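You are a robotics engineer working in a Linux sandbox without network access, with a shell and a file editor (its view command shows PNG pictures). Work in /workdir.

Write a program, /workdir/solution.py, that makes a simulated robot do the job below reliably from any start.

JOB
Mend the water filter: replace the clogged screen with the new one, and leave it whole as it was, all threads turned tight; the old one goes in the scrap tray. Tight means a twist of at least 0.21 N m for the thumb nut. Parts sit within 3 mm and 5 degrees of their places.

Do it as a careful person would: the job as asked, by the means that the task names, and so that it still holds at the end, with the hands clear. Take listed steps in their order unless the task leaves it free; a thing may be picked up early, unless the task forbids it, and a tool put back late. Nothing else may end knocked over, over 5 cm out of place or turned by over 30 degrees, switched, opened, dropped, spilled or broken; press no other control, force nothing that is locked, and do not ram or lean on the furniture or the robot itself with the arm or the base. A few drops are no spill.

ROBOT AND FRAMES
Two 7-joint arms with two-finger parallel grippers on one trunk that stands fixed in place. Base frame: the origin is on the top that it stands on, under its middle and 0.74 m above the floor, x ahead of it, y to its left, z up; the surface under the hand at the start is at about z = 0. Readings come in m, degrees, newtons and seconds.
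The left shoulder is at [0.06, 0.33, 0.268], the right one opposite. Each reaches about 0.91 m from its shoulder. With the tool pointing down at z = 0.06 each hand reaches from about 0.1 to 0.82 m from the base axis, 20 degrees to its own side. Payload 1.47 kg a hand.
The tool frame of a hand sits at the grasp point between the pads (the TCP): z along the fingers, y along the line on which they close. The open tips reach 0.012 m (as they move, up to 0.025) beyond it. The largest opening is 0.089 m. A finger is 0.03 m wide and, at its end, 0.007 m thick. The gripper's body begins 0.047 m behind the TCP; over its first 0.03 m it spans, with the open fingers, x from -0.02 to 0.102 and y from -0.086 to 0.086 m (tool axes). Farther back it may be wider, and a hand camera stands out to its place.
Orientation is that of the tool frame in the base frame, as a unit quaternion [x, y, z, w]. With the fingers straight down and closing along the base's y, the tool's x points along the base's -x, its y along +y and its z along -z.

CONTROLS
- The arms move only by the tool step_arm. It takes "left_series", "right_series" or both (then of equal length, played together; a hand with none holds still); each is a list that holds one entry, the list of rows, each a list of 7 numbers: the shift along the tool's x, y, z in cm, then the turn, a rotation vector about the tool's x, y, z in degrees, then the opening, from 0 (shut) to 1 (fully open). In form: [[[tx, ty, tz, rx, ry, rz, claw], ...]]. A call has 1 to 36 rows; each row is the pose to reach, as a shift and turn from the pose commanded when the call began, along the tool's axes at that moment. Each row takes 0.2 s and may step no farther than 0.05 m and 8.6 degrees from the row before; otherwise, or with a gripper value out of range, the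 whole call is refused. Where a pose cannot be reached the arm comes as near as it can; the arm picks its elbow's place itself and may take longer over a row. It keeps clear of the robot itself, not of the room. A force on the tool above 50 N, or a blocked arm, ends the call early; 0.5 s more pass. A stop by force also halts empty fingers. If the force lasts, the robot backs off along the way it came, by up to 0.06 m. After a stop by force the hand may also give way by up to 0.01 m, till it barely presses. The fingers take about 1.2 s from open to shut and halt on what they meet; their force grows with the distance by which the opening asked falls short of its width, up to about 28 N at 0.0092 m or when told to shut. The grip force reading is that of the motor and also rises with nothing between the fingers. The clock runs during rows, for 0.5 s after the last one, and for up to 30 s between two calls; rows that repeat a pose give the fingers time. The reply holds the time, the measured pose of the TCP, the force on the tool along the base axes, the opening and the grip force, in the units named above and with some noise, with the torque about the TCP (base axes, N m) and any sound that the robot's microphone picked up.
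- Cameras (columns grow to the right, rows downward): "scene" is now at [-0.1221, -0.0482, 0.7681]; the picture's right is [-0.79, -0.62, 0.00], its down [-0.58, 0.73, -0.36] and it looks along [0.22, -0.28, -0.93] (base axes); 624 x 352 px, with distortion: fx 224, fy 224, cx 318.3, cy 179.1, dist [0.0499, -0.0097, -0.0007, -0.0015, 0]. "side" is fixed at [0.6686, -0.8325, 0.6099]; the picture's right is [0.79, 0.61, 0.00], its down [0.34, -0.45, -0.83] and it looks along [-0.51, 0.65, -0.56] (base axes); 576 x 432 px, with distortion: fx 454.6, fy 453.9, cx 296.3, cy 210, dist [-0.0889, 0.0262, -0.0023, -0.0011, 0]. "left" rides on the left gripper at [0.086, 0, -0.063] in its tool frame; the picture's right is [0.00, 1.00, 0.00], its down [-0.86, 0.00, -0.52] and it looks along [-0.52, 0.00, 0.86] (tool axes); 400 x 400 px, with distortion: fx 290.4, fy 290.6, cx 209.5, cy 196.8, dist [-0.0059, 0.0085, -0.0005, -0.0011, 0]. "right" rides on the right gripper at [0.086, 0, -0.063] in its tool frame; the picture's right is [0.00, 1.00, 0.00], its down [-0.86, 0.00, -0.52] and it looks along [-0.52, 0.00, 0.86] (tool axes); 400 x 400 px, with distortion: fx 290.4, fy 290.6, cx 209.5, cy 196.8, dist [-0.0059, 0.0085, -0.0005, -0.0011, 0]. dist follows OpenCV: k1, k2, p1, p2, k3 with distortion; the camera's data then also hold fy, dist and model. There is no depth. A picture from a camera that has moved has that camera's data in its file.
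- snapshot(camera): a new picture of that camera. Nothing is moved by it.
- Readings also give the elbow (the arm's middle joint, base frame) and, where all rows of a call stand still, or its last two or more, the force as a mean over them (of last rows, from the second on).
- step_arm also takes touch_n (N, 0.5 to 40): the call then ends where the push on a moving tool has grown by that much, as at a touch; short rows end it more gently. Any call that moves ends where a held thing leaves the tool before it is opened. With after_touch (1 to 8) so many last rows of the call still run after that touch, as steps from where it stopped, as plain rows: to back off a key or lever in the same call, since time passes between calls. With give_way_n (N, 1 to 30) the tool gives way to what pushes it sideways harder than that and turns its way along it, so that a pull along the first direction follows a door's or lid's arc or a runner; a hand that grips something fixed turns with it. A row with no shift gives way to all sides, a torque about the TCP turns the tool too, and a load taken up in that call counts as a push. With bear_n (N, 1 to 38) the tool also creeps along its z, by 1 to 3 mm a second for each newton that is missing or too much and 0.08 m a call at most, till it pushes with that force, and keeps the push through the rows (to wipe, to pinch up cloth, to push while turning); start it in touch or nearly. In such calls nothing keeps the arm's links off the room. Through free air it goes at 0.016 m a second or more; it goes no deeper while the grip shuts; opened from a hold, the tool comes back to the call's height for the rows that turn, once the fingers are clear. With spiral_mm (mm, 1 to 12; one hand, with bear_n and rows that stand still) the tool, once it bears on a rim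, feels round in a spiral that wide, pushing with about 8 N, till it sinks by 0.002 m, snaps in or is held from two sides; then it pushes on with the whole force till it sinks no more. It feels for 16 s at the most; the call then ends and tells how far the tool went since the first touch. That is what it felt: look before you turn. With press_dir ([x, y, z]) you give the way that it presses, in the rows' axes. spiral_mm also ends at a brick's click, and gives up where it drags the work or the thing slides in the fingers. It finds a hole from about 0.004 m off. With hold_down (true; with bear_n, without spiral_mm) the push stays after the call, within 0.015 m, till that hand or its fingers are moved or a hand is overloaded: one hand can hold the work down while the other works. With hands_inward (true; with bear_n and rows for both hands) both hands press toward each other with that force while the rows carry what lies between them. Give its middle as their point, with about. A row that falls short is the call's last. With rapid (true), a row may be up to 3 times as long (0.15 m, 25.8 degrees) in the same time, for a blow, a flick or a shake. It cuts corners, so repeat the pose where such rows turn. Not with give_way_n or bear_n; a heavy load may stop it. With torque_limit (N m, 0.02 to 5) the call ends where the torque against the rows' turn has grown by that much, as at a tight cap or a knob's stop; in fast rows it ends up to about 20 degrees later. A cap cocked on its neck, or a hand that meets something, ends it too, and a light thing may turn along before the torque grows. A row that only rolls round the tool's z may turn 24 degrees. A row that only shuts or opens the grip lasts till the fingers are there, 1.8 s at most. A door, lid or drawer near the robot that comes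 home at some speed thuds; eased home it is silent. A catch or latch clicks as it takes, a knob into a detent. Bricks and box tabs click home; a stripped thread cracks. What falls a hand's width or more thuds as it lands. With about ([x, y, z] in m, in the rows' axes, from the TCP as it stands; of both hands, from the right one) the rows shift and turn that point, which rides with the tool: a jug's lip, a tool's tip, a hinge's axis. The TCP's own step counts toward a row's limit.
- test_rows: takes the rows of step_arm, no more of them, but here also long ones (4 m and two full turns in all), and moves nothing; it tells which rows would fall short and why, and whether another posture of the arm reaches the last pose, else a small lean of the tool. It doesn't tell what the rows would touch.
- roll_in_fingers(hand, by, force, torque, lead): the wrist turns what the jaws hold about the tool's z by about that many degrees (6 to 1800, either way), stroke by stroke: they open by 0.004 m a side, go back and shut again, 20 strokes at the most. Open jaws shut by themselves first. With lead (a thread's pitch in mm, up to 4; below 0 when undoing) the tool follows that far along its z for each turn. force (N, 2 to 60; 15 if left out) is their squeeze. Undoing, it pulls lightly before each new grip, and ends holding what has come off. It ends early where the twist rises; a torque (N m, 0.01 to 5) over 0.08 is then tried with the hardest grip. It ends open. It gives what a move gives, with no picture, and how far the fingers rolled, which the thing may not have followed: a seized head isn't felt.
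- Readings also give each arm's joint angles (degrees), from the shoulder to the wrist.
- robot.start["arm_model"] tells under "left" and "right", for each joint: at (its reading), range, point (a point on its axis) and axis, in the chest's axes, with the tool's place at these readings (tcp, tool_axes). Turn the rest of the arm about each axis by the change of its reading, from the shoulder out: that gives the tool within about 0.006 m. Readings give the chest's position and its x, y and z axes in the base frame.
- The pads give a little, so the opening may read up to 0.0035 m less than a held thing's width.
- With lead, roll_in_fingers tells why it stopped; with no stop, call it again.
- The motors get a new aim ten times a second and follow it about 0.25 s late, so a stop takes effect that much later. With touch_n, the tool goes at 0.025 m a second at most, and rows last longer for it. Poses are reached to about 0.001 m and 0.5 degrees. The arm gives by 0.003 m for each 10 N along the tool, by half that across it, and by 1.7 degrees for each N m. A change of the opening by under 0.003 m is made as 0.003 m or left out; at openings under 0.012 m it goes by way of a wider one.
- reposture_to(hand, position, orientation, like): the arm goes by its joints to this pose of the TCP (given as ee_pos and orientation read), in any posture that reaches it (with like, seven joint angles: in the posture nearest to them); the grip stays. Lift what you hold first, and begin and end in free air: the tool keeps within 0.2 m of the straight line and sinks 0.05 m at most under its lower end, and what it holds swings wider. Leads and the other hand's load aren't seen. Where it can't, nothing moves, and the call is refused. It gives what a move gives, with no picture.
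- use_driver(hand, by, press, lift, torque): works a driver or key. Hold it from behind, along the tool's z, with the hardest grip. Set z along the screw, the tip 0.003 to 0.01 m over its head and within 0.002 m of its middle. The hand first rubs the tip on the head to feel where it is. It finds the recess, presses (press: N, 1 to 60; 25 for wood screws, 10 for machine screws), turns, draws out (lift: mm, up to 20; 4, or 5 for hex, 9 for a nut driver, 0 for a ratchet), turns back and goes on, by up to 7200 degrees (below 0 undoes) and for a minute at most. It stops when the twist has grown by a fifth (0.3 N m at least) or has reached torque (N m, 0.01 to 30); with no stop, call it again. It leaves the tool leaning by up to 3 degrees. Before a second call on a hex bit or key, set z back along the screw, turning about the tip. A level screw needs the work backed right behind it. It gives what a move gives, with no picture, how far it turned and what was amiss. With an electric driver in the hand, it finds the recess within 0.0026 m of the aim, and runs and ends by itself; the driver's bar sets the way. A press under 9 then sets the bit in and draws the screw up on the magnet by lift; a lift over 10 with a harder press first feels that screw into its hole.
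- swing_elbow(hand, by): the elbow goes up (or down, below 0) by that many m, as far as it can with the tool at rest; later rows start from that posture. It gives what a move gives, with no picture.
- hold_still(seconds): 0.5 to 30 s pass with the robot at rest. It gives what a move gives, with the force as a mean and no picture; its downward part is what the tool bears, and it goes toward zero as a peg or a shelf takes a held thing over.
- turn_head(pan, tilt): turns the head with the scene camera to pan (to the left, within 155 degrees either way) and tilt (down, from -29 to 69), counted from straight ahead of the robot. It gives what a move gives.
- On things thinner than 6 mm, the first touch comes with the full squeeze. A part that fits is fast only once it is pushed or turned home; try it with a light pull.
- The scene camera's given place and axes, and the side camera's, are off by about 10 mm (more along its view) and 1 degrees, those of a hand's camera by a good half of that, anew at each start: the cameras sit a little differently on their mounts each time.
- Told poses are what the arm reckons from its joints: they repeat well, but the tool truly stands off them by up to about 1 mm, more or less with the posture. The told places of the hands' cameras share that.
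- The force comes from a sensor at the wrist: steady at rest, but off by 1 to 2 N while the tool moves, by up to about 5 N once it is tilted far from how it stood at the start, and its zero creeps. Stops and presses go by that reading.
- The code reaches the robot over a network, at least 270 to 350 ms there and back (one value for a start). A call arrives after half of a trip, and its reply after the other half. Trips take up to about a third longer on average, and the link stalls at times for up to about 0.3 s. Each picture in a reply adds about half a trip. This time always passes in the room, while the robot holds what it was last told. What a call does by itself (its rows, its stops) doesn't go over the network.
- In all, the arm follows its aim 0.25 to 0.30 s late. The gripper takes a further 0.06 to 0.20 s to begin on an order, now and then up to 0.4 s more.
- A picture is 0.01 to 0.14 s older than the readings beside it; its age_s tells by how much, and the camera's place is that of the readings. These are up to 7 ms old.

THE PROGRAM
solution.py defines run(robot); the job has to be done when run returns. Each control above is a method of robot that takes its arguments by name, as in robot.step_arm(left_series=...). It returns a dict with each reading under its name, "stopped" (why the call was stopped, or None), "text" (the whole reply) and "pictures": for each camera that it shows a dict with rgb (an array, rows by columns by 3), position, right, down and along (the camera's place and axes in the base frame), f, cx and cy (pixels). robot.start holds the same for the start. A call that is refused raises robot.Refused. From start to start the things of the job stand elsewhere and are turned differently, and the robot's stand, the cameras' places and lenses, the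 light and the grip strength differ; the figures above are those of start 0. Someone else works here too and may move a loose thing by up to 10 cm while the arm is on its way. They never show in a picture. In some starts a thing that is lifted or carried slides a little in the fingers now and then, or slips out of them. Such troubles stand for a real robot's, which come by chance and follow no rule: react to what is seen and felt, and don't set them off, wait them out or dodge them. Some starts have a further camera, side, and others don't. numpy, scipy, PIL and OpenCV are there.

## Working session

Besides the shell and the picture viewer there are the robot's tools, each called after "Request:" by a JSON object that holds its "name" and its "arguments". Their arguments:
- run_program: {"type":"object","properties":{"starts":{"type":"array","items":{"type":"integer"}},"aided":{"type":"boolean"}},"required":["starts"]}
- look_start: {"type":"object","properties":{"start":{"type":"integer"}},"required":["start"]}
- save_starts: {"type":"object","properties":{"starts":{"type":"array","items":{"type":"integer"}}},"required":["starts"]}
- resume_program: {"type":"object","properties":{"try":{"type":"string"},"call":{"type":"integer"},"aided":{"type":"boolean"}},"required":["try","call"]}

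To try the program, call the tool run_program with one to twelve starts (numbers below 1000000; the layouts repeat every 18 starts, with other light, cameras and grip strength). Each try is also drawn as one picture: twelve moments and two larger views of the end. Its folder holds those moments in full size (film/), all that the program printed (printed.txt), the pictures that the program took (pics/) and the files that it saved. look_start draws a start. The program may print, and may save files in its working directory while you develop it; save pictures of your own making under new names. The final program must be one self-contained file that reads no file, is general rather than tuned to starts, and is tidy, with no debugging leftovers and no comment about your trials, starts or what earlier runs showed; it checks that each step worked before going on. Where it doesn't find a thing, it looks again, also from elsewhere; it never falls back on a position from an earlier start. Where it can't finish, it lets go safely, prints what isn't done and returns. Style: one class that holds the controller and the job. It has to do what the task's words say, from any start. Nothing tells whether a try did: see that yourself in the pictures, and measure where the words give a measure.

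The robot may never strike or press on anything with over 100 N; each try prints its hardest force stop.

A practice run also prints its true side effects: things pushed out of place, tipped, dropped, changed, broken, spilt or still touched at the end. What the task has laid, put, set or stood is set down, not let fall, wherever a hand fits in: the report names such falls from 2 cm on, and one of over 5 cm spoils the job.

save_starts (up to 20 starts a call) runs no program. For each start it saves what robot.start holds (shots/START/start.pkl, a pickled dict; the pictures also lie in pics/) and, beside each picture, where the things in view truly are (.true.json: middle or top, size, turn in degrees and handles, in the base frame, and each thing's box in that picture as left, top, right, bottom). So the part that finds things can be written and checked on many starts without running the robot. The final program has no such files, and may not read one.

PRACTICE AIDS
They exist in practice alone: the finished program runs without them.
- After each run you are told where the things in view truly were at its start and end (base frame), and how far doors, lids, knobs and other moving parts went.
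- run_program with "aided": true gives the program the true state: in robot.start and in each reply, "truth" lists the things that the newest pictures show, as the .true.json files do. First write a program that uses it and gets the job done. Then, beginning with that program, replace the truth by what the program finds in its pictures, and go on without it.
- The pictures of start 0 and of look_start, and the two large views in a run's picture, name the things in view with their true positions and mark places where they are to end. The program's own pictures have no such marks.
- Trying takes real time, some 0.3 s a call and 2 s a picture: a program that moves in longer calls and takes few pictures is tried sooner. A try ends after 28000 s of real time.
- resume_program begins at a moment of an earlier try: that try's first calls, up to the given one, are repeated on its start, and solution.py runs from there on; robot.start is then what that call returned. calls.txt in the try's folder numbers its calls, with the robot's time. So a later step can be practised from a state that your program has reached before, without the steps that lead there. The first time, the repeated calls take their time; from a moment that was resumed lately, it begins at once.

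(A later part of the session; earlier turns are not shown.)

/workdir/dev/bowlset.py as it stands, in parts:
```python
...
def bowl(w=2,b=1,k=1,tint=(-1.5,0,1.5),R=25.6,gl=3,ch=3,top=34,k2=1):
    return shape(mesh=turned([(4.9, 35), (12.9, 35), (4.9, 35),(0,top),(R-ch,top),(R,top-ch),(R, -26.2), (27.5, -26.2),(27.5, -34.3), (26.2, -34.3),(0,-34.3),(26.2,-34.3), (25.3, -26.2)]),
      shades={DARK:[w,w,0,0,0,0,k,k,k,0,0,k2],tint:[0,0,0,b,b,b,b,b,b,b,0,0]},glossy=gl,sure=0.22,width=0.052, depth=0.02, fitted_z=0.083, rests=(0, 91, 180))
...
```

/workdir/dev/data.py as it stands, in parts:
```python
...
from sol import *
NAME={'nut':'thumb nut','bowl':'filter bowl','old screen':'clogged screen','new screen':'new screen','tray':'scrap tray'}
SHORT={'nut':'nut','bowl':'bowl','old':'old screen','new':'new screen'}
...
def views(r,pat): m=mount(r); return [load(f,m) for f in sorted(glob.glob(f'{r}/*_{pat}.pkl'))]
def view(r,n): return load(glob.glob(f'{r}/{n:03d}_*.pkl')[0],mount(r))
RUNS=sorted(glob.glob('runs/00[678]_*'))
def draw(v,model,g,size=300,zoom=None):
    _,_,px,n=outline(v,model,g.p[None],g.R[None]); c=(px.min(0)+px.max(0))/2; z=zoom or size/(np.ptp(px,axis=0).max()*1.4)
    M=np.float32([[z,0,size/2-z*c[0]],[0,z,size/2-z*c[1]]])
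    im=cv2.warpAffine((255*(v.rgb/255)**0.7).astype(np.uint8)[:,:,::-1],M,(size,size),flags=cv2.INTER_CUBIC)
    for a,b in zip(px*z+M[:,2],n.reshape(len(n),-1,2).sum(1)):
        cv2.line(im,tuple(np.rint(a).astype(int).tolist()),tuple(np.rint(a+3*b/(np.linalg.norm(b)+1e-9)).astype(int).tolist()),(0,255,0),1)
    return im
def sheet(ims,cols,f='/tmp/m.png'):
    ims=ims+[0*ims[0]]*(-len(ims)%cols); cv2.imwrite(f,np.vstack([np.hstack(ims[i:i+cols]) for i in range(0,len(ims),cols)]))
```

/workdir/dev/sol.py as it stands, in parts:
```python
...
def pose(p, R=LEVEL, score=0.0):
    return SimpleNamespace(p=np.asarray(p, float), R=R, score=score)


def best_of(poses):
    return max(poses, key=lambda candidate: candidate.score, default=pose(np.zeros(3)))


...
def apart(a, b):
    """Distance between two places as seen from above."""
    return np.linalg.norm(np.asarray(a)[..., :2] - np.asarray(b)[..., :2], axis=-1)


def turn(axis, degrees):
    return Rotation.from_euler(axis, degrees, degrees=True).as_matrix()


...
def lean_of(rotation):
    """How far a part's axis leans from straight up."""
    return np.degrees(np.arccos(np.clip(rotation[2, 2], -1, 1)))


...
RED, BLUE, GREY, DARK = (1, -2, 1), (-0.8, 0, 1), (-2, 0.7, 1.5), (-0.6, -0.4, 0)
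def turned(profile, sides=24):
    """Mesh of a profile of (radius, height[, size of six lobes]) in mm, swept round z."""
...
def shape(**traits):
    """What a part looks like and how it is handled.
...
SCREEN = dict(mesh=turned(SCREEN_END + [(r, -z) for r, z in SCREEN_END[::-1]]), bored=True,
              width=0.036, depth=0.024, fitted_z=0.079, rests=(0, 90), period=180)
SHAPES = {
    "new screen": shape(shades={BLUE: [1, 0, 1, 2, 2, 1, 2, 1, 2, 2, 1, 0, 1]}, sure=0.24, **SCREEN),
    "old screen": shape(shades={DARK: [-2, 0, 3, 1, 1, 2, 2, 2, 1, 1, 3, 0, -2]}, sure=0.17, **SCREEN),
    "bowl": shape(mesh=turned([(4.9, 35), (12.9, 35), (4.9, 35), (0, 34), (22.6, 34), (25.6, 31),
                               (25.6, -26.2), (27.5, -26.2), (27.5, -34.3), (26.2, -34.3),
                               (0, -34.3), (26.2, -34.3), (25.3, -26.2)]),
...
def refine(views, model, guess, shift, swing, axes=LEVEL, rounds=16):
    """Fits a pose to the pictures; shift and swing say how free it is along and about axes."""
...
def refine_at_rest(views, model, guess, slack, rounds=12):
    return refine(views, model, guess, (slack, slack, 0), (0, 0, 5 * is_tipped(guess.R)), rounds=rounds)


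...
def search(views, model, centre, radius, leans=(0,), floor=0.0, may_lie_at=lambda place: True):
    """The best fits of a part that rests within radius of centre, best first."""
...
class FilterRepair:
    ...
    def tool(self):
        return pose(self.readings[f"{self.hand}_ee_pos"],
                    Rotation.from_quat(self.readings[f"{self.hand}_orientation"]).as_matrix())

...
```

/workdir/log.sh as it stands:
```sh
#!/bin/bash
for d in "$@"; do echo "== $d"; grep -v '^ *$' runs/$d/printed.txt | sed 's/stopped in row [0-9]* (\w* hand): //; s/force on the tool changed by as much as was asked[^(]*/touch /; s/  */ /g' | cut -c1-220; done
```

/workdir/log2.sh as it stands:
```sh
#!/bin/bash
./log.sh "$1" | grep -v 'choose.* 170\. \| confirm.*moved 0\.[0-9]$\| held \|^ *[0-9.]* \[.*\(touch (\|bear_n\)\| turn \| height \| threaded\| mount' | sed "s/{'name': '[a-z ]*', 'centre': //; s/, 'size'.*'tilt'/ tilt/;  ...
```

```bash
cd /workdir && for s in 1 2 8 17 0 12; do ./log2.sh 019_start$s | grep '==\|DROP\|Stopping\|Error'; done; ./log2.sh 019_start12 | sed -n '/DROP new/,$p' | head -24;  ./log2.sh 019_start1 | sed -n '/DROP/,$p' | grep -v choose | head -70; grep -c . runs/015_start2026/calls.txt; cat runs/015_start2026/printed.txt | head -20
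```

```text
== 019_start1
 DROP old screen [0.32, 0.07, 0.017] tilt: 90
 DROP new screen [0.045, 0.182, 0.018] tilt: 90
 DROP bowl [0.328, 0.001, 0.035] tilt: 0
 DROP nut [0.319, 0.126, 0.01] tilt: 0
== 019_start2
 DROP old screen [0.485, -0.569, -0.006] tilt: 121
Stopping: too many attempts failed. Not done: scrap the old screen, fit the new screen, fit the bowl, tighten the nut.
== 019_start8
 DROP old screen [0.15, 0.049, 0.018] tilt: 90
Stopping: too many attempts failed. Not done: scrap the old screen, fit the new screen, fit the bowl, tighten the nut.
== 019_start17
 DROP old screen [0.1, 0.112, 0.018] tilt: 90
Stopping: too many attempts failed. Not done: scrap the old screen, fit the new screen, fit the bowl, tighten the nut.
== 019_start0
 DROP old screen [0.483, -0.216, 0.018] tilt: 90
 DROP new screen [0.136, -0.169, 0.018] tilt: 90
 DROP bowl [0.299, -0.541, 0.027] tilt: 91
== 019_start12
 DROP old screen [0.297, -0.339, 0.022] tilt: 90
 DROP new screen [0.448, -0.199, 0.017] tilt: 90
Stopping: too many attempts failed. Not done: fit the new screen, fit the bowl, tighten the nut.
 DROP new screen [0.448, -0.199, 0.017] tilt: 90
Trying again: the new screen slipped out of the fingers.
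 sighting 32 new screen at [ 410.3 -160.8 31. ] lean 0 az 0 score 0.11 | err [-37.7 38.2 14. ] tilt 90
 sighting 35 new screen at [ 446.6 -197.8 18. ] lean 90 az 139 score 0.39 | err [-1.4 1.2 1. ] tilt 90
 examine 38 new screen at [ 447.6 -198.1 18. ] lean 90 az 138 score 0.44 | err [-0.4 0.9 1. ] tilt 90
 choose new screen [ 435.3 -187.1 27.5 -41.8 60. ] rel -63 cost 39 awk 169 tests 1
 599.4 [ 435.9 -187.4 93. -41.8 60. ] F [2.6, -0.2, -1.3] w 0.0601 ['touch_n'] the touch 
Trying again: the hand didn't get down to the new screen.
 choose new screen [ 459.8 -209.3 27.5 138.3 60. ] rel 122 cost 39 awk 193 tests 1
 623.4 [ 459.5 -208.6 94.1 138.3 60. ] F [-2.4, -1.1, 3.4] w 0.0601 ['touch_n'] the touch 
Trying again: the hand didn't get down to the new screen.
 choose new screen [ 451.4 -201. 36.3 -41.7 -15. ] rel -60 cost 38 awk 195 tests 1
 647.0 [ 452.4 -201.1 92.4 -41.7 -15. ] F [-1.0, 0.7, 1.6] w 0.0601 ['touch_n'] the touch 
Trying again: the hand didn't get down to the new screen.
 choose new screen [ 444.3 -194.5 36.3 138.1 -15. ] rel 119 cost 38 awk 199 tests 1
 669.8 [ 443. -194.7 94.1 138.1 -15. ] F [-0.3, 0.8, 0.7] w 0.0601 ['touch_n'] the touch 
Trying again: the hand didn't get down to the new screen.
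 choose new screen [ 434.8 -187.1 27.5 -41.4 60. ] rel -62 cost 39 awk 231 tests 1
 693.4 [ 435.3 -186.8 93.5 -41.4 60. ] F [2.5, -0.3, -0.8] w 0.0601 ['touch_n'] the touch 
Trying again: the hand didn't get down to the new screen.
 choose new screen [ 459.8 -208.8 27.5 138.3 60. ] rel 121 cost 39 awk 253 tests 1
 717.3 [ 460.5 -209.4 93.9 138.3 60. ] F [-2.5, -1.7, 3.8] w 0.0601 ['touch_n'] the touch 
Trying again: the hand didn't get down to the new screen.
 choose new screen [ 451.5 -201. 36.3 -41.6 -15. ] rel -60 cost 38 awk 255 tests 1
 DROP old screen [0.32, 0.07, 0.017] tilt: 90
Trying again: the old screen slipped out of the fingers.
Trying again: the fingers missed the old screen.
 sighting 13 old screen at [ 77.8 121.3 31. ] lean 0 az 0 score 0.19 | err [-242.2 51.3 14. ] tilt 90
 examine 16 old screen at [ 91.1 118.2 1.2] lean 80 az 162 score 0.19 | err [-228.9 48.2 -15.8] tilt 90
 confirm 17 old screen at [ 92. 116.4 1.2] lean 80 az 165 score 0.17 | err [-228. 46.4 -15.8] tilt 90 moved 2.1
 confirm 18 old screen at [ 87.4 113.4 1.2] lean 80 az 161 score 0.09 | err [-232.6 43.4 -15.8] tilt 90 moved 5.4
Trying again: the old screen isn't where it was.
 sighting 19 old screen at [ 78.5 123. 31. ] lean 0 az 0 score 0.20 | err [-241.5 53. 14. ] tilt 90
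 examine 22 old screen at [104.7 114.3 -1.8] lean 84 az 162 score 0.22 | err [-215.3 44.3 -18.8] tilt 90
 confirm 23 old screen at [111.6 111. -1.8] lean 84 az 166 score 0.22 | err [-208.4 41. -18.8] tilt 90 moved 7.7
 confirm 24 old screen at [110.8 115.9 -1.8] lean 84 az -169 score 0.09 | err [-209.2 45.9 -18.8] tilt 90 moved 5.0
Trying again: the old screen isn't where it was.
 sighting 25 old screen at [ 81.1 121.5 31. ] lean 0 az 0 score 0.21 | err [-238.9 51.5 14. ] tilt 90
 examine 28 old screen at [ 95.1 117.2 0.3] lean 82 az 163 score 0.20 | err [-224.9 47.2 -16.7] tilt 90
 confirm 29 old screen at [ 99.5 115.2 0.3] lean 82 az 163 score 0.18 | err [-220.5 45.2 -16.7] tilt 90 moved 4.8
 confirm 30 old screen at [104.8 120.1 0.3] lean 82 az 175 score 0.06 | err [-215.2 50.1 -16.7] tilt 90 moved 7.3
Trying again: the old screen isn't where it was.
 sighting 31 old screen at [ 78.9 122.9 31. ] lean 0 az 0 score 0.19 | err [-241.1 52.9 14. ] tilt 90
 examine 34 old screen at [ 76.3 122.4 30.4] lean 10 az -14 score 0.16 | err [-243.7 52.4 13.4] tilt 90
 sighting 37 old screen at [320.7 70.7 18. ] lean 90 az 144 score 0.24 | err [0.7 0.7 1. ] tilt 90
 examine 40 old screen at [320.7 70.8 18. ] lean 90 az 144 score 0.22 | err [0.7 0.8 1. ] tilt 90
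 confirm 45 old screen at [175.7 -19.8 22. ] lean 90 az -72 score 0.22 | err [-0.3 0.2 1. ] tilt 90 moved 1.9
Done: scrap the old screen.
 confirm 46 new screen at [ 82.5 121.4 31. ] lean 0 az 0 score 0.37 | err [ 0.5 0.4 -0. ] tilt 0 moved 1.0
 DROP new screen [0.045, 0.182, 0.018] tilt: 90
Trying again: the new screen slipped out of the fingers.
 sighting 49 new screen at [ 47.1 176.4 31. ] lean 0 az 0 score 0.13 | err [ 2.1 -5.6 13. ] tilt 90
 sighting 52 new screen at [ 45.2 182.2 18. ] lean 90 az 122 score 0.42 | err [ 0.2 0.2 -0. ] tilt 90
 examine 55 new screen at [ 45.6 182.7 18. ] lean 90 az 122 score 0.46 | err [ 0.6 0.7 -0. ] tilt 90
 confirm 61 new screen at [305.9 391. 31. ] lean 0 az 0 score 0.39 | err [-0.1 0. 0. ] tilt 180 moved 10.8
Trying again: the new screen isn't where it was.
 sighting 62 new screen at [305.8 391.2 31. ] lean 0 az 0 score 0.39 | err [-0.2 0.2 -0. ] tilt 180
 examine 65 new screen at [306.1 391.1 31. ] lean 0 az 0 score 0.38 | err [0.1 0.1 0. ] tilt 180
Done: fit the new screen.
 confirm 70 bowl at [328.5 1.8 34.3] lean 0 az 0 score 0.31 | err [ 0.5 0.8 -0.7] tilt 0 moved 4.5
 confirm 71 bowl at [330.8 -2.3 34.3] lean 0 az 0 score 0.04 | err [ 2.8 -3.3 -0.7] tilt 0 moved 4.7
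Trying again: the bowl isn't where it was.
 sighting 72 bowl at [286.9 -79. 34.3] lean 0 az 0 score 0.27 | err [-41.1 -80. -0.7] tilt 0
 examine 75 bowl at [287. -78.6 34.3] lean 0 az 0 score 0.31 | err [-41. -79.6 -0.7] tilt 0
 confirm 77 bowl at [286.1 -78.2 34.3] lean 0 az 0 score 0.32 | err [-41.9 -79.2 -0.7] tilt 0 moved 1.0
 DROP bowl [0.328, 0.001, 0.035] tilt: 0
Trying again: the bowl slipped out of the fingers.
 sighting 79 bowl at [176.6 -23.4 34.3] lean 0 az 0 score 0.13 | err [-151.4 -24.4 -0.7] tilt 0
 sighting 82 bowl at [187.5 -19.9 27.3] lean 91 az 112 score 0.24 | err [-140.5 -20.9 -7.7] tilt 0
 examine 85 bowl at [180. -30.6 31.3] lean 91 az 107 score 0.15 | err [-148. -31.6 -3.7] tilt 0
 sighting 85 bowl at [360.3 129.8 27.3] lean 91 az -79 score 0.24 | err [ 32.3 128.8 -7.7] tilt 0
 examine 88 bowl at [360.1 130. 27.3] lean 91 az -79 score 0.27 | err [ 32.1 129. -7.7] tilt 0
 confirm 89 bowl at [361.6 129.6 27.3] lean 91 az -78 score 0.16 | err [ 33.6 128.6 -7.7] tilt 0 moved 1.6
Trying again: the bowl isn't where it was.
 sighting 90 bowl at [362.4 129.1 34.3] lean 0 az 0 score 0.11 | err [ 34.4 128.1 -0.7] tilt 0
 sighting 93 bowl at [360.2 130. 27.3] lean 91 az -79 score 0.25 | err [ 32.2 129. -7.7] tilt 0
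 examine 96 bowl at [360.1 129.9 27.3] lean 91 az -79 score 0.28 | err [ 32.1 128.9 -7.7] tilt 0
 confirm 97 bowl at [361.4 130.2 27.3] lean 91 az -78 score 0.18 | err [ 33.4 129.2 -7.7] tilt 0 moved 1.3
 confirm 98 bowl at [360.4 129.7 27.3] lean 91 az -79 score 0.38 | err [ 32.4 128.7 -7.7] tilt 0 moved 1.1
 1176.5 [362.5 120.7 58. -79.2 -30. ] F [-1.0, -0.1, -0.6] w 0.076 ['touch_n'] the touch 
Trying again: the hand didn't get down to the bowl.
 confirm 99 bowl at [361.3 130. 27.3] lean 91 az -78 score 0.17 | err [ 33.3 129. -7.7] tilt 0 moved 1.0
 1195.9 [361.9 121.2 57.2 -79.3 -30. ] F [-1.4, -0.2, -1.0] w 0.076 ['touch_n'] the touch 
Trying again: the hand didn't get down to the bowl.
 confirm 101 bowl at [361.3 130.5 27.3] lean 91 az -78 score 0.28 | err [ 33.3 129.5 -7.7] tilt 0 moved 1.1
 confirm 102 bowl at [360. 130. 27.3] lean 91 az -79 score 0.33 | err [ 32. 129. -7.7] tilt 0 moved 1.4
 1217.3 [359.6 129.5 52.4 -79.2 0. ] F [-1.2, -0.4, -0.9] w 0.076 ['touch_n'] the touch 
Trying again: the hand didn't get down to the bowl.
 confirm 104 bowl at [361.2 129.9 27.3] lean 91 az -80 score 0.19 | err [ 33.2 128.9 -7.7] tilt 0 moved 1.3
 1244.8 [360.6 129.4 52.7 100.9 0. ] F [-1.5, -0.5, -1.2] w 0.076 ['touch_n'] the touch 
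Trying again: the hand didn't get down to the bowl.
 1272.7 [362.5 119.2 51.6 -80.2 -30. ] F [-0.9, -0.1, -1.1] w 0.076 ['touch_n'] the touch 
Trying again: the hand didn't get down to the bowl.
 1300.9 [364.6 113.9 67.3 100.7 60. ] F [-1.0, 0.2, -0.7] w 0.076 ['touch_n'] the touch 
161
Done: find the filter.
Done: find the tray and the new screen.
Done: take the nut off.
Done: take the bowl off.
Done: scrap the old screen.
Done: fit the new screen.
Done: fit the bowl.
Trying again: the nut slipped out of the fingers.
Done: tighten the nut.
```

```bash
cd /workdir && ./log2.sh 019_start2 | sed -n '/DROP/,$p' | grep 'examine\|touch\|choose' | head -24; ./log2.sh 019_start1 | grep 'choose bowl' | head -12; ./log2.sh 019_start1 | tail -22; cat > /tmp/a.py <<'E'
import sys; sys.path.insert(0,'dev')
from data import *
ims=[]; m=SHAPES['old screen']
for r,ns,az in (('runs/019_start8',(15,16,17,22,23,29),95),('runs/019_start17',(26,27,28),108),('runs/019_start1',(38,39,40,41,42,43),144)):
    for n in ns:
        v=view(r,n); g=pose(v.d['T']['clogged screen']['centre'],turn('z',az)@turn('y',90)); g=refine_at_rest([v],m,g,0.0004)
        im=draw(v,m,g,300); cv2.putText(im,f'{n} {g.score:.2f}',(5,20),0,0.7,(0,255,0),2); ims.append(im)
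sheet(ims,5)
E
python /tmp/a.py
```

```text
 examine 17 old screen at [206.8 8.8 25.1] lean 95 az 96 score 0.19 | err [-114.2 516.8 747.1] tilt 90
 choose old screen [206.8 8.8 44.1 -84.4 0. ] rel -19 cost 0 awk 65 tests 1
 412.5 [206.2 8.4 52.4 -84.4 0. ] F [-0.5, 1.0, 0.7] w 0.0596 ['touch_n'] the touch 
 choose old screen [207. -1.1 41.6 -83.4 -30. ] rel -17 cost 39 awk 57 tests 1
 examine 24 old screen at [99.1 89.8 16.1] lean 99 az 105 score 0.14 | err [-221.9 597.8 738.1] tilt 90
 examine 30 old screen at [327.4 -31.6 18. ] lean 90 az 132 score 0.12 | err [ 6.4 476.4 740. ] tilt 90
 examine 33 old screen at [302.7 -41.8 18. ] lean 90 az 89 score 0.13 | err [-18.3 466.2 740. ] tilt 90
 examine 37 old screen at [468.5 163.1 2.1] lean 80 az 91 score 0.19 | err [147.5 671.1 724.1] tilt 90
 choose old screen [468.5 163.1 26.5 -89.1 0. ] rel -67 cost 1 awk 338 tests 1
 594.9 [468.2 165.4 104.8 -89.1 0. ] F [-0.3, 0.4, -0.6] w 0.0596 ['touch_n'] the touch 
 choose old screen [468.7 166.2 26.5 88.8 0. ] rel 111 cost 1 awk 336 tests 1
 618.0 [467.6 171.8 100.9 88.8 0. ] F [-0.5, 0.6, -0.6] w 0.0596 ['touch_n'] the touch 
 choose old screen [468.5 181.3 30.8 -91. 30. ] rel -71 cost 37 awk 320 tests 1
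 641.1 [469.8 179.6 97.5 -91. 30. ] F [-0.1, 0.3, -1.1] w 0.0596 ['touch_n'] the touch 
 choose old screen [470.1 179.5 30.8 88.7 -30. ] rel 109 cost 38 awk 339 tests 1
 examine 45 old screen at [439.2 39.4 16.3] lean 89 az 84 score 0.17 | err [118.2 547.4 738.3] tilt 90
 choose old screen [439.2 39.4 35.3 -95.9 0. ] rel -58 cost 0 awk 135 tests 1
 716.1 [435.5 39.4 60.6 -95.9 0. ] F [-0.6, 1.0, -0.2] w 0.0596 ['touch_n'] the touch 
 choose old screen [435.9 40. 35.3 84. 0. ] rel 122 cost 0 awk 115 tests 1
 742.6 [437.5 40.3 62.7 84. 0. ] F [-0.3, 0.4, -0.2] w 0.0596 ['touch_n'] the touch 
 choose old screen [437.1 41.3 35.3 -96. 0. ] rel -59 cost 0 awk 180 tests 1
 examine 57 old screen at [486. 14. 27.7] lean 73 az 73 score 0.21 | err [165. 522. 749.7] tilt 90
 choose old screen [ 484.6 9.3 46.1 -106.8 -15. ] rel -70 cost 32 awk 521 tests 1
 834.0 [ 482.8 7.3 145.3 -106.8 -15. ] F [-0.9, 0.7, -0.2] w 0.0596 ['touch_n'] the touch 
 choose bowl [325.3 4.8 54. -50.8 0. ] rel 0 cost 6 awk 0 tests 1
 choose bowl [325.7 5.3 54.3 -50.7 0. ] rel 0 cost 0 awk 0 tests 1
 choose bowl [287. -78.6 54.3 -45.9 0. ] rel 15 cost 0 awk 0 tests 1
 choose bowl [361.9 120.7 43.7 -79.4 -30. ] rel -45 cost 39 awk 105 tests 1
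 choose bowl [361.9 120.6 43.7 -79.2 -30. ] rel -44 cost 39 awk 105 tests 1
 choose bowl [362.2 120.4 43.7 -79.3 -30. ] rel -45 cost 39 awk 167 tests 1
 choose bowl [360.5 129.9 46.3 -79.2 0. ] rel -46 cost 182 awk 60 tests 1
 choose bowl [360. 130. 46.3 100.9 0. ] rel 135 cost 182 awk 61 tests 1
 choose bowl [362.9 120.5 43.7 -80.2 -30. ] rel -46 cost 39 awk 230 tests 1
 choose bowl [363.8 113.7 36.8 100.7 60. ] rel 136 cost 39 awk 236 tests 1
 choose bowl [361.1 130.1 46.3 -79.1 0. ] rel -46 cost 182 awk 123 tests 1
 choose bowl [325.1 5. 45.9 -50.8 -0.1] rel 0 cost 6 awk 0 tests 1
 choose nut [315.1 115.2 28.4 -55.1 0. ] rel -15 cost 0 awk 0 tests 1
 confirm 125 nut at [309.2 126.3 9.9] lean 0 az 0 score 0.64 | err [-9.8 0.3 -0.1] tilt 0 moved 12.5
Trying again: the nut isn't where it was.
 sighting 126 nut at [309.5 126.3 9.9] lean 0 az 0 score 0.62 | err [-9.5 0.3 -0.1] tilt 0
 examine 129 nut at [309.3 126.4 9.9] lean 0 az 0 score 0.62 | err [-9.7 0.4 -0.1] tilt 0
 choose nut [309.3 126.4 28.4 -39.2 0. ] rel 0 cost 0 awk 0 tests 1
 DROP nut [0.319, 0.126, 0.01] tilt: 0
Trying again: the nut slipped out of the fingers.
 sighting 133 nut at [147.7 188.9 9.9] lean 0 az 0 score 0.10 | err [-171.3 62.9 -0.1] tilt 0
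 sighting 136 nut at [339.9 56.7 9.9] lean 180 az 0 score 0.64 | err [ 20.9 -69.3 -0.1] tilt 0
 examine 139 nut at [339.6 56.8 9.9] lean 180 az 0 score 0.63 | err [ 20.6 -69.2 -0.1] tilt 0
 choose nut [340.9 52.1 29.8 -74.3 -15. ] rel -30 cost 218 awk 1 tests 1
 choose nut [317.8 70.3 30. -60. -14.9] rel -15 cost 4 awk 0 tests 1
 confirm 145 nut at [315.9 76.7 9.9] lean 180 az 120 score 0.62 | err [ -3.1 -49.3 -0.1] tilt 0 moved 1.8
 choose nut [318.4 72.5 29.8 -59.7 -15. ] rel -15 cost 218 awk 0 tests 1
 choose nut [315. 57.3 27.6 90. 60. ] rel 137 cost 4 awk 3 tests 1
 confirm 151 nut at [309.7 72. 16.4] lean 90 az 93 score 0.04 | err [ -9.3 -54. 6.4] tilt 0 moved 6.1
Trying again: the nut isn't where it was.
 sighting 152 nut at [309.7 34.4 9.9] lean 0 az 0 score 0.71 | err [ -9.3 -91.6 -0.1] tilt 0
 examine 155 nut at [309.1 34.6 9.9] lean 0 az 0 score 0.66 | err [ -9.9 -91.4 -0.1] tilt 0
 choose nut [309.1 34.6 28.4 -49.9 0. ] rel 0 cost 0 awk 0 tests 1
Done: tighten the nut.
```

View /tmp/m.png

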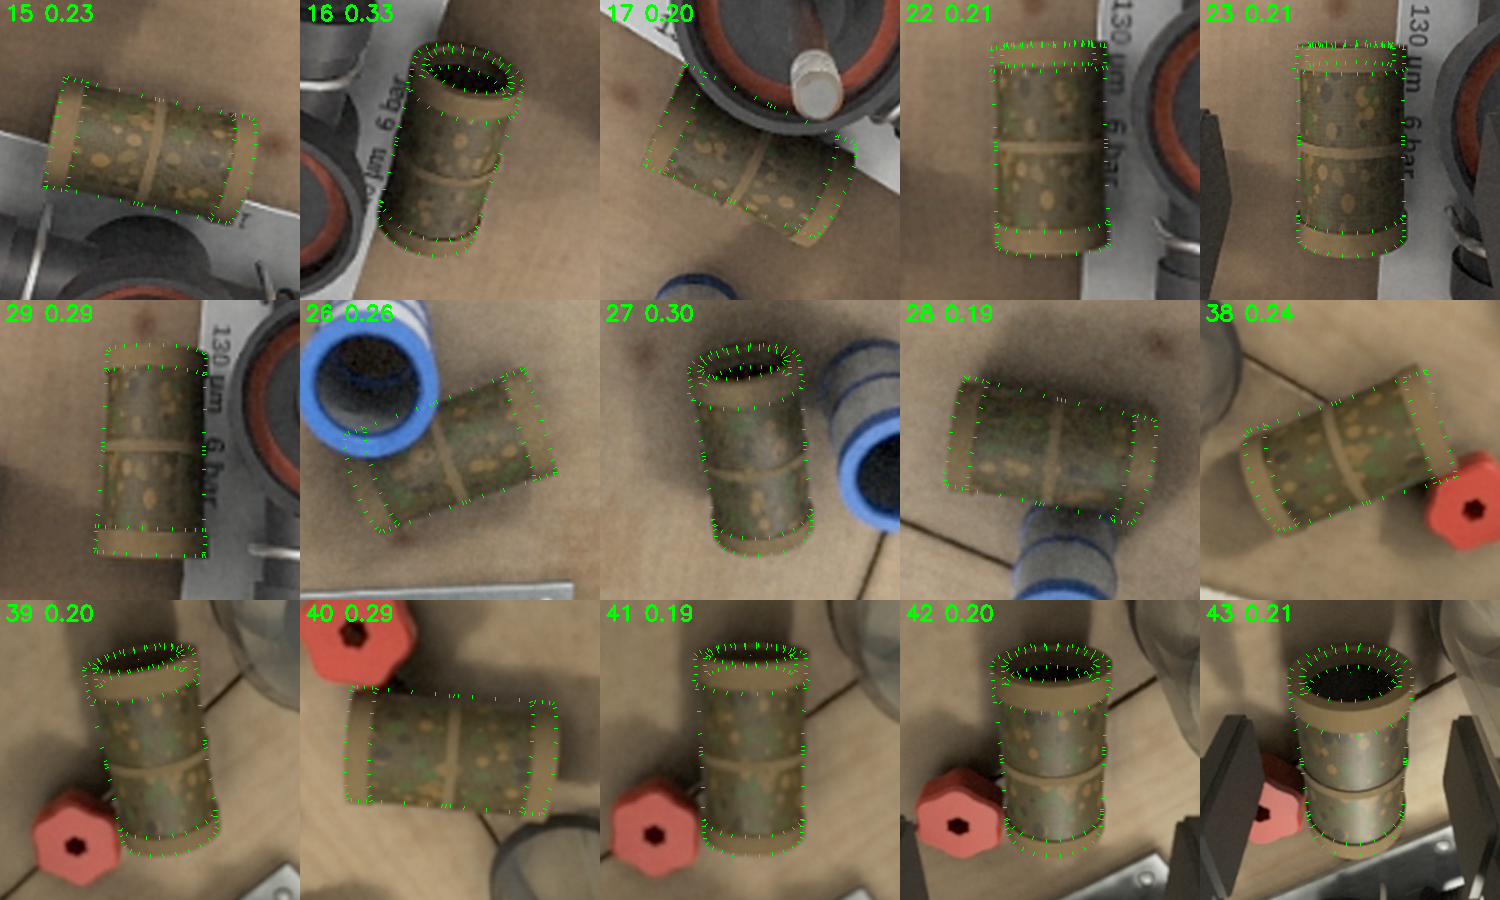

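```bash
cd /workdir && cat > dev/oldset.py <<'E'
from data import *
def build():
    S={'see':[],'held':[],'lying':[]}
    for r in RUNS:
        for k in ('see','held'):
            for v in views(r,k+'_old'):
                t=v.d['T']['clogged screen']
                if k=='held' and t['centre'][2]<0.18: continue
                v.g=pose(t['centre']); S[k].append(v)
    S['see']=S['see'][::2]; S['held']=S['held'][::3]
    for r in sorted(glob.glob('runs/01[3467]_*')):
        v=views(r,'scrap')[-1]; v.g=pose(v.d['T']['clogged screen']['centre']); S['see'].append(v)
    for r,ns,az in (('runs/019_start8',(15,16,17,22,23,24,29,35),95),('runs/019_start17',(26,27,28,29),108),('runs/019_start1',(38,39,40,41,42,43),144),('runs/019_start1',(45,),-72)):
        for n in ns:
            v=view(r,n); v.g=pose(v.d['T']['clogged screen']['centre'],turn('z',az)@turn('y',90)); S['lying'].append(v)
    F=[([view(r,n-k) for k in range(3)],np.array(p)/1000) for r,n,p in (('runs/019_start2',17,(207,9)),('runs/019_start2',37,(468,163)),('runs/019_start2',45,(439,39)),('runs/019_start2',57,(486,14)),('runs/019_start1',22,(82,121)))]
    return S,F
def rate(S,F,m):
    out=''
    for k,vs in S.items():
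        sc,er=[],[]
        for v in vs:
            if k=='held':
                g=refine([v],m,v.g,(0.002,0.0003,0.002),(0,4,0),v.tool.R); e=[*((g.p-v.g.p)@v.tool.R*1000)[[0,2]],lean_of(g.R)]
            else:
                g=refine_at_rest([v],m,v.g,0.003); e=[*((g.p-v.g.p)@v.tool.R*1000)[:2],0]
            sc.append(g.score); er.append(e)
        out+=f' {k} {np.min(sc):.2f}/{np.median(sc):.2f} e{np.abs(er).max():.1f}'
    return out+' false '+' '.join('%.2f'%best_of(search(vs,m,p,0.04,m.rests)).score for vs,p in F)
def old(d,g=None,tint=(-3,3.3,0),rib=2):
    E=[(13.7, 25), (13.7, 31), (0, 31), (13.7, 31), (17.8, 31), (17.8, 24), (17.4, rib)]
    sym=lambda s: list(s)+list(s[-2::-1])
    sh={DARK:sym(d)} if d else {}
    if g: sh[tint]=sym(g)
    return shape(**{**SCREEN,'mesh':turned(E+[(r,-z) for r,z in E[::-1]])},shades=sh,sure=0.17)
E
cat > /tmp/a.py <<'E'
import sys; sys.path.insert(0,'dev')
from oldset import *
S,F=build()
for a in ((( -2,0,3,1,1,2,2),),((-2,0,3,1,1,2,1),),((-2,0,3,0.5,0.5,2,0.5),),((-1,0,3,0.5,0.5,2,1),None,None,1.5),
   (None,(0,0,1,0,0,1,0)),(None,(0,0,1,0,0,1,0),(-3,3,0),1.5),(None,(0,0,1,0,0,1,0),(-2.5,1.5,0.5),1.5),(None,(0,0,1,0,0,1,0),(-2,0.7,1.5),1.5),
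   ((-2,0,3,1,1,2,2),(0,0,0,0,0,2,0),(-2.5,1.5,0.5),1.5),((-1,0,3,1,1,2,2),(0,0,0,0,0,2,0),(-2,0.7,1.5),1.5)):
    print(a,'\n   ',rate(S,F,old(*a)))
E
python /tmp/a.py
```

```text
((-2, 0, 3, 1, 1, 2, 2),) 
     see 0.06/0.29 e3.8 held 0.22/0.27 e2.9 lying 0.19/0.22 e6.4 false 0.16 0.13 0.15 0.10 0.13
((-2, 0, 3, 1, 1, 2, 1),) 
     see 0.05/0.27 e3.3 held 0.21/0.26 e2.7 lying 0.19/0.23 e3.0 false 0.15 0.11 0.13 0.09 0.11
((-2, 0, 3, 0.5, 0.5, 2, 0.5),) 
     see 0.04/0.27 e2.8 held 0.22/0.26 e1.7 lying 0.20/0.26 e2.6 false 0.14 0.08 0.11 0.09 0.11
((-1, 0, 3, 0.5, 0.5, 2, 1), None, None, 1.5) 
     see 0.06/0.33 e4.6 held 0.26/0.30 e2.1 lying 0.24/0.29 e3.0 false 0.15 0.11 0.13 0.08 0.13
(None, (0, 0, 1, 0, 0, 1, 0)) 
     see 0.11/0.24 e4.3 held 0.17/0.22 e11.0 lying 0.19/0.25 e7.1 false 0.13 0.10 0.07 0.08 0.11
(None, (0, 0, 1, 0, 0, 1, 0), (-3, 3, 0), 1.5) 
     see 0.11/0.28 e4.4 held 0.24/0.28 e11.1 lying 0.23/0.30 e7.2 false 0.12 0.11 0.08 0.10 0.12
(None, (0, 0, 1, 0, 0, 1, 0), (-2.5, 1.5, 0.5), 1.5) 
     see 0.12/0.34 e11.0 held 0.30/0.34 e11.1 lying 0.29/0.37 e6.9 false 0.15 0.12 0.11 0.10 0.13
(None, (0, 0, 1, 0, 0, 1, 0), (-2, 0.7, 1.5), 1.5) 
     see 0.10/0.29 e4.5 held 0.21/0.26 e10.5 lying 0.17/0.25 e7.1 false 0.14 0.11 0.08 0.07 0.12
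((-2, 0, 3, 1, 1, 2, 2), (0, 0, 0, 0, 0, 2, 0), (-2.5, 1.5, 0.5), 1.5) 
     see 0.07/0.31 e2.6 held 0.29/0.33 e2.6 lying 0.30/0.35 e3.1 false 0.18 0.12 0.13 0.13 0.14
((-1, 0, 3, 1, 1, 2, 2), (0, 0, 0, 0, 0, 2, 0), (-2, 0.7, 1.5), 1.5) 
     see 0.06/0.33 e2.7 held 0.28/0.32 e2.6 lying 0.23/0.31 e6.9 false 0.12 0.11 0.08 0.08 0.14
```

```bash
cd /workdir && sed -i "s/01\[3467\]_/01[467]_/" dev/oldset.py && cat > /tmp/a.py <<'E'
import sys; sys.path.insert(0,'dev')
from oldset import *
S,F=build()
S['see']=[v for v in S['see'] if v.g.p[2]<0.05]
for d in ((-1,0,3,0.5,0.5,2,1),(-1,0,3,1,1,2,1)):
  for t in ((-2.5,1.5,0.5),(-2.5,1.5,1),(-3,2,1)):
    for g in ((0,0,0,0,0,2,0),):
        print(d,t,g,'\n   ',rate(S,F,old(d,g,t,1.5)))
m=old((-1,0,3,1,1,2,1),(0,0,0,0,0,2,0),(-2.5,1.5,1),1.5)
print([(v.f[5:],round(g.score,2)) for v in S['see'] for g in [refine_at_rest([v],m,v.g,0.003)] if g.score<0.27])
import bowlset
S=bowlset.build()
for t in ((-2,0.7,1.5),(-2.5,1.5,1),(-3,2,1)): print(t,bowlset.rate(S,bowlset.bowl(b=1.5,tint=t)))
E
python /tmp/a.py
```

```text
(-1, 0, 3, 0.5, 0.5, 2, 1) (-2.5, 1.5, 0.5) (0, 0, 0, 0, 0, 2, 0) 
     see 0.07/0.36 e4.4 held 0.32/0.37 e2.3 lying 0.35/0.43 e3.0 false 0.18 0.13 0.14 0.14 0.16
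(-1, 0, 3, 0.5, 0.5, 2, 1) (-2.5, 1.5, 1) (0, 0, 0, 0, 0, 2, 0) 
     see 0.07/0.36 e2.2 held 0.30/0.36 e2.2 lying 0.32/0.39 e6.9 false 0.11 0.12 0.10 0.11 0.13
(-1, 0, 3, 0.5, 0.5, 2, 1) (-3, 2, 1) (0, 0, 0, 0, 0, 2, 0) 
     see 0.07/0.36 e2.2 held 0.30/0.36 e2.2 lying 0.33/0.39 e6.9 false 0.11 0.12 0.10 0.11 0.13
(-1, 0, 3, 1, 1, 2, 1) (-2.5, 1.5, 0.5) (0, 0, 0, 0, 0, 2, 0) 
     see 0.07/0.35 e4.0 held 0.33/0.38 e2.6 lying 0.33/0.41 e3.1 false 0.17 0.12 0.14 0.13 0.15
(-1, 0, 3, 1, 1, 2, 1) (-2.5, 1.5, 1) (0, 0, 0, 0, 0, 2, 0) 
     see 0.07/0.34 e4.0 held 0.31/0.35 e2.6 lying 0.30/0.36 e6.8 false 0.12 0.11 0.10 0.11 0.14
(-1, 0, 3, 1, 1, 2, 1) (-3, 2, 1) (0, 0, 0, 0, 0, 2, 0) 
     see 0.07/0.35 e4.0 held 0.31/0.36 e2.6 lying 0.31/0.37 e6.9 false 0.12 0.11 0.10 0.11 0.14
[('008_start20/025_see_old.pkl', np.float64(0.07))]
(-2, 0.7, 1.5) 
   far 0.29/0.33 mean [ 0.1 -0.   0. ] max [1.3 1.2 0. ]
   see 0.29/0.40 mean [-0.1  0.1  0. ] max [1.4 0.9 0. ]
   held 0.20/0.34 mean [-0.3  0.1  0.2] max [1.5 1.3 0.6]
   lying 0.29/0.36 mean [ 0.1 -0.   0. ] max [0.6 1.  0. ]
   false [0.19, 0.19, 0.26, 0.21, 0.19]
(-2.5, 1.5, 1) 
   far 0.31/0.35 mean [ 0.2 -0.   0. ] max [1.3 1.1 0. ]
   see 0.30/0.41 mean [-0.1  0.1  0. ] max [1.3 0.9 0. ]
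   held 0.22/0.37 mean [-0.2  0.   0.3] max [1.4 1.3 0.7]
   lying 0.30/0.37 mean [ 0.1 -0.   0. ] max [0.6 1.  0. ]
   false [0.21, 0.21, 0.29, 0.22, 0.2]
(-3, 2, 1) 
   far 0.32/0.36 mean [ 0.2 -0.   0. ] max [1.3 1.2 0. ]
   see 0.31/0.42 mean [-0.1  0.1  0. ] max [1.4 0.9 0. ]
   held 0.22/0.37 mean [-0.2 -0.   0.3] max [1.5 1.3 0.7]
   lying 0.31/0.38 mean [ 0.1 -0.   0. ] max [0.6 1.  0. ]
   false [0.22, 0.21, 0.29, 0.22, 0.2]
```

```bash
cd /workdir && cat > /tmp/a.py <<'E'
import sys; sys.path.insert(0,'dev')
from oldset import *
m=old((-1,0,3,.5,.5,2,1),(0,0,0,0,0,2,0),(-2.5,1.5,1),1.5)
S,F=build(); ims=[]
for v in S['lying']+[view('runs/008_start20',25)]:
    if not hasattr(v,'g'): v.g=pose(v.d['T']['clogged screen']['centre']); print(v.d['T']['clogged screen'])
    g=refine_at_rest([v],m,v.g,0.003)
    if apart(g.p,v.g.p)>0.002 or g.score<0.2:
        s=refine_at_rest([v],m,v.g,0.0005)
        print(v.f,g.score,1000*(g.p-v.g.p),s.score,1000*(s.p-v.g.p)); ims+=[draw(v,m,v.g,260),draw(v,m,g,260)]
sheet(ims,6)
E
python /tmp/a.py
```

```text
runs/019_start8/017_examine.pkl 0.3492265458009445 [3.03702658 0.96612973 0.        ] 0.3490187170348526 [3.01704927 0.96731465 0.        ]
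runs/019_start17/026_examine.pkl 0.4034661082348005 [ 1.62732975 -1.41480043  0.        ] 0.4037422143356914 [ 1.6130459  -1.42757471  0.        ]
runs/019_start17/028_examine.pkl 0.321417981898701 [7.22380082 1.07082883 0.        ] 0.31935788634692647 [ 1.21670782 -0.68753302  0.        ]
runs/019_start17/029_pick_up.pkl 0.3655568084735257 [ 0.95228582 -1.94441359  0.        ] 0.3656941018156066 [ 0.943483   -1.92829988  0.        ]
{'name': 'clogged screen', 'centre': [0.144, -0.156, 0.022], 'size': [0.036, 0.036, 0.062], 'yaw': 158.0, 'tilt': 90, 'foot_top_z': [0.0, 0.044]}
runs/008_start20/025_see_old.pkl 0.0653983139143968 [ 2.32536222 -1.80566914  0.        ] 0.06719182818387712 [ 4.25595481 -3.69523351  0.        ]
```

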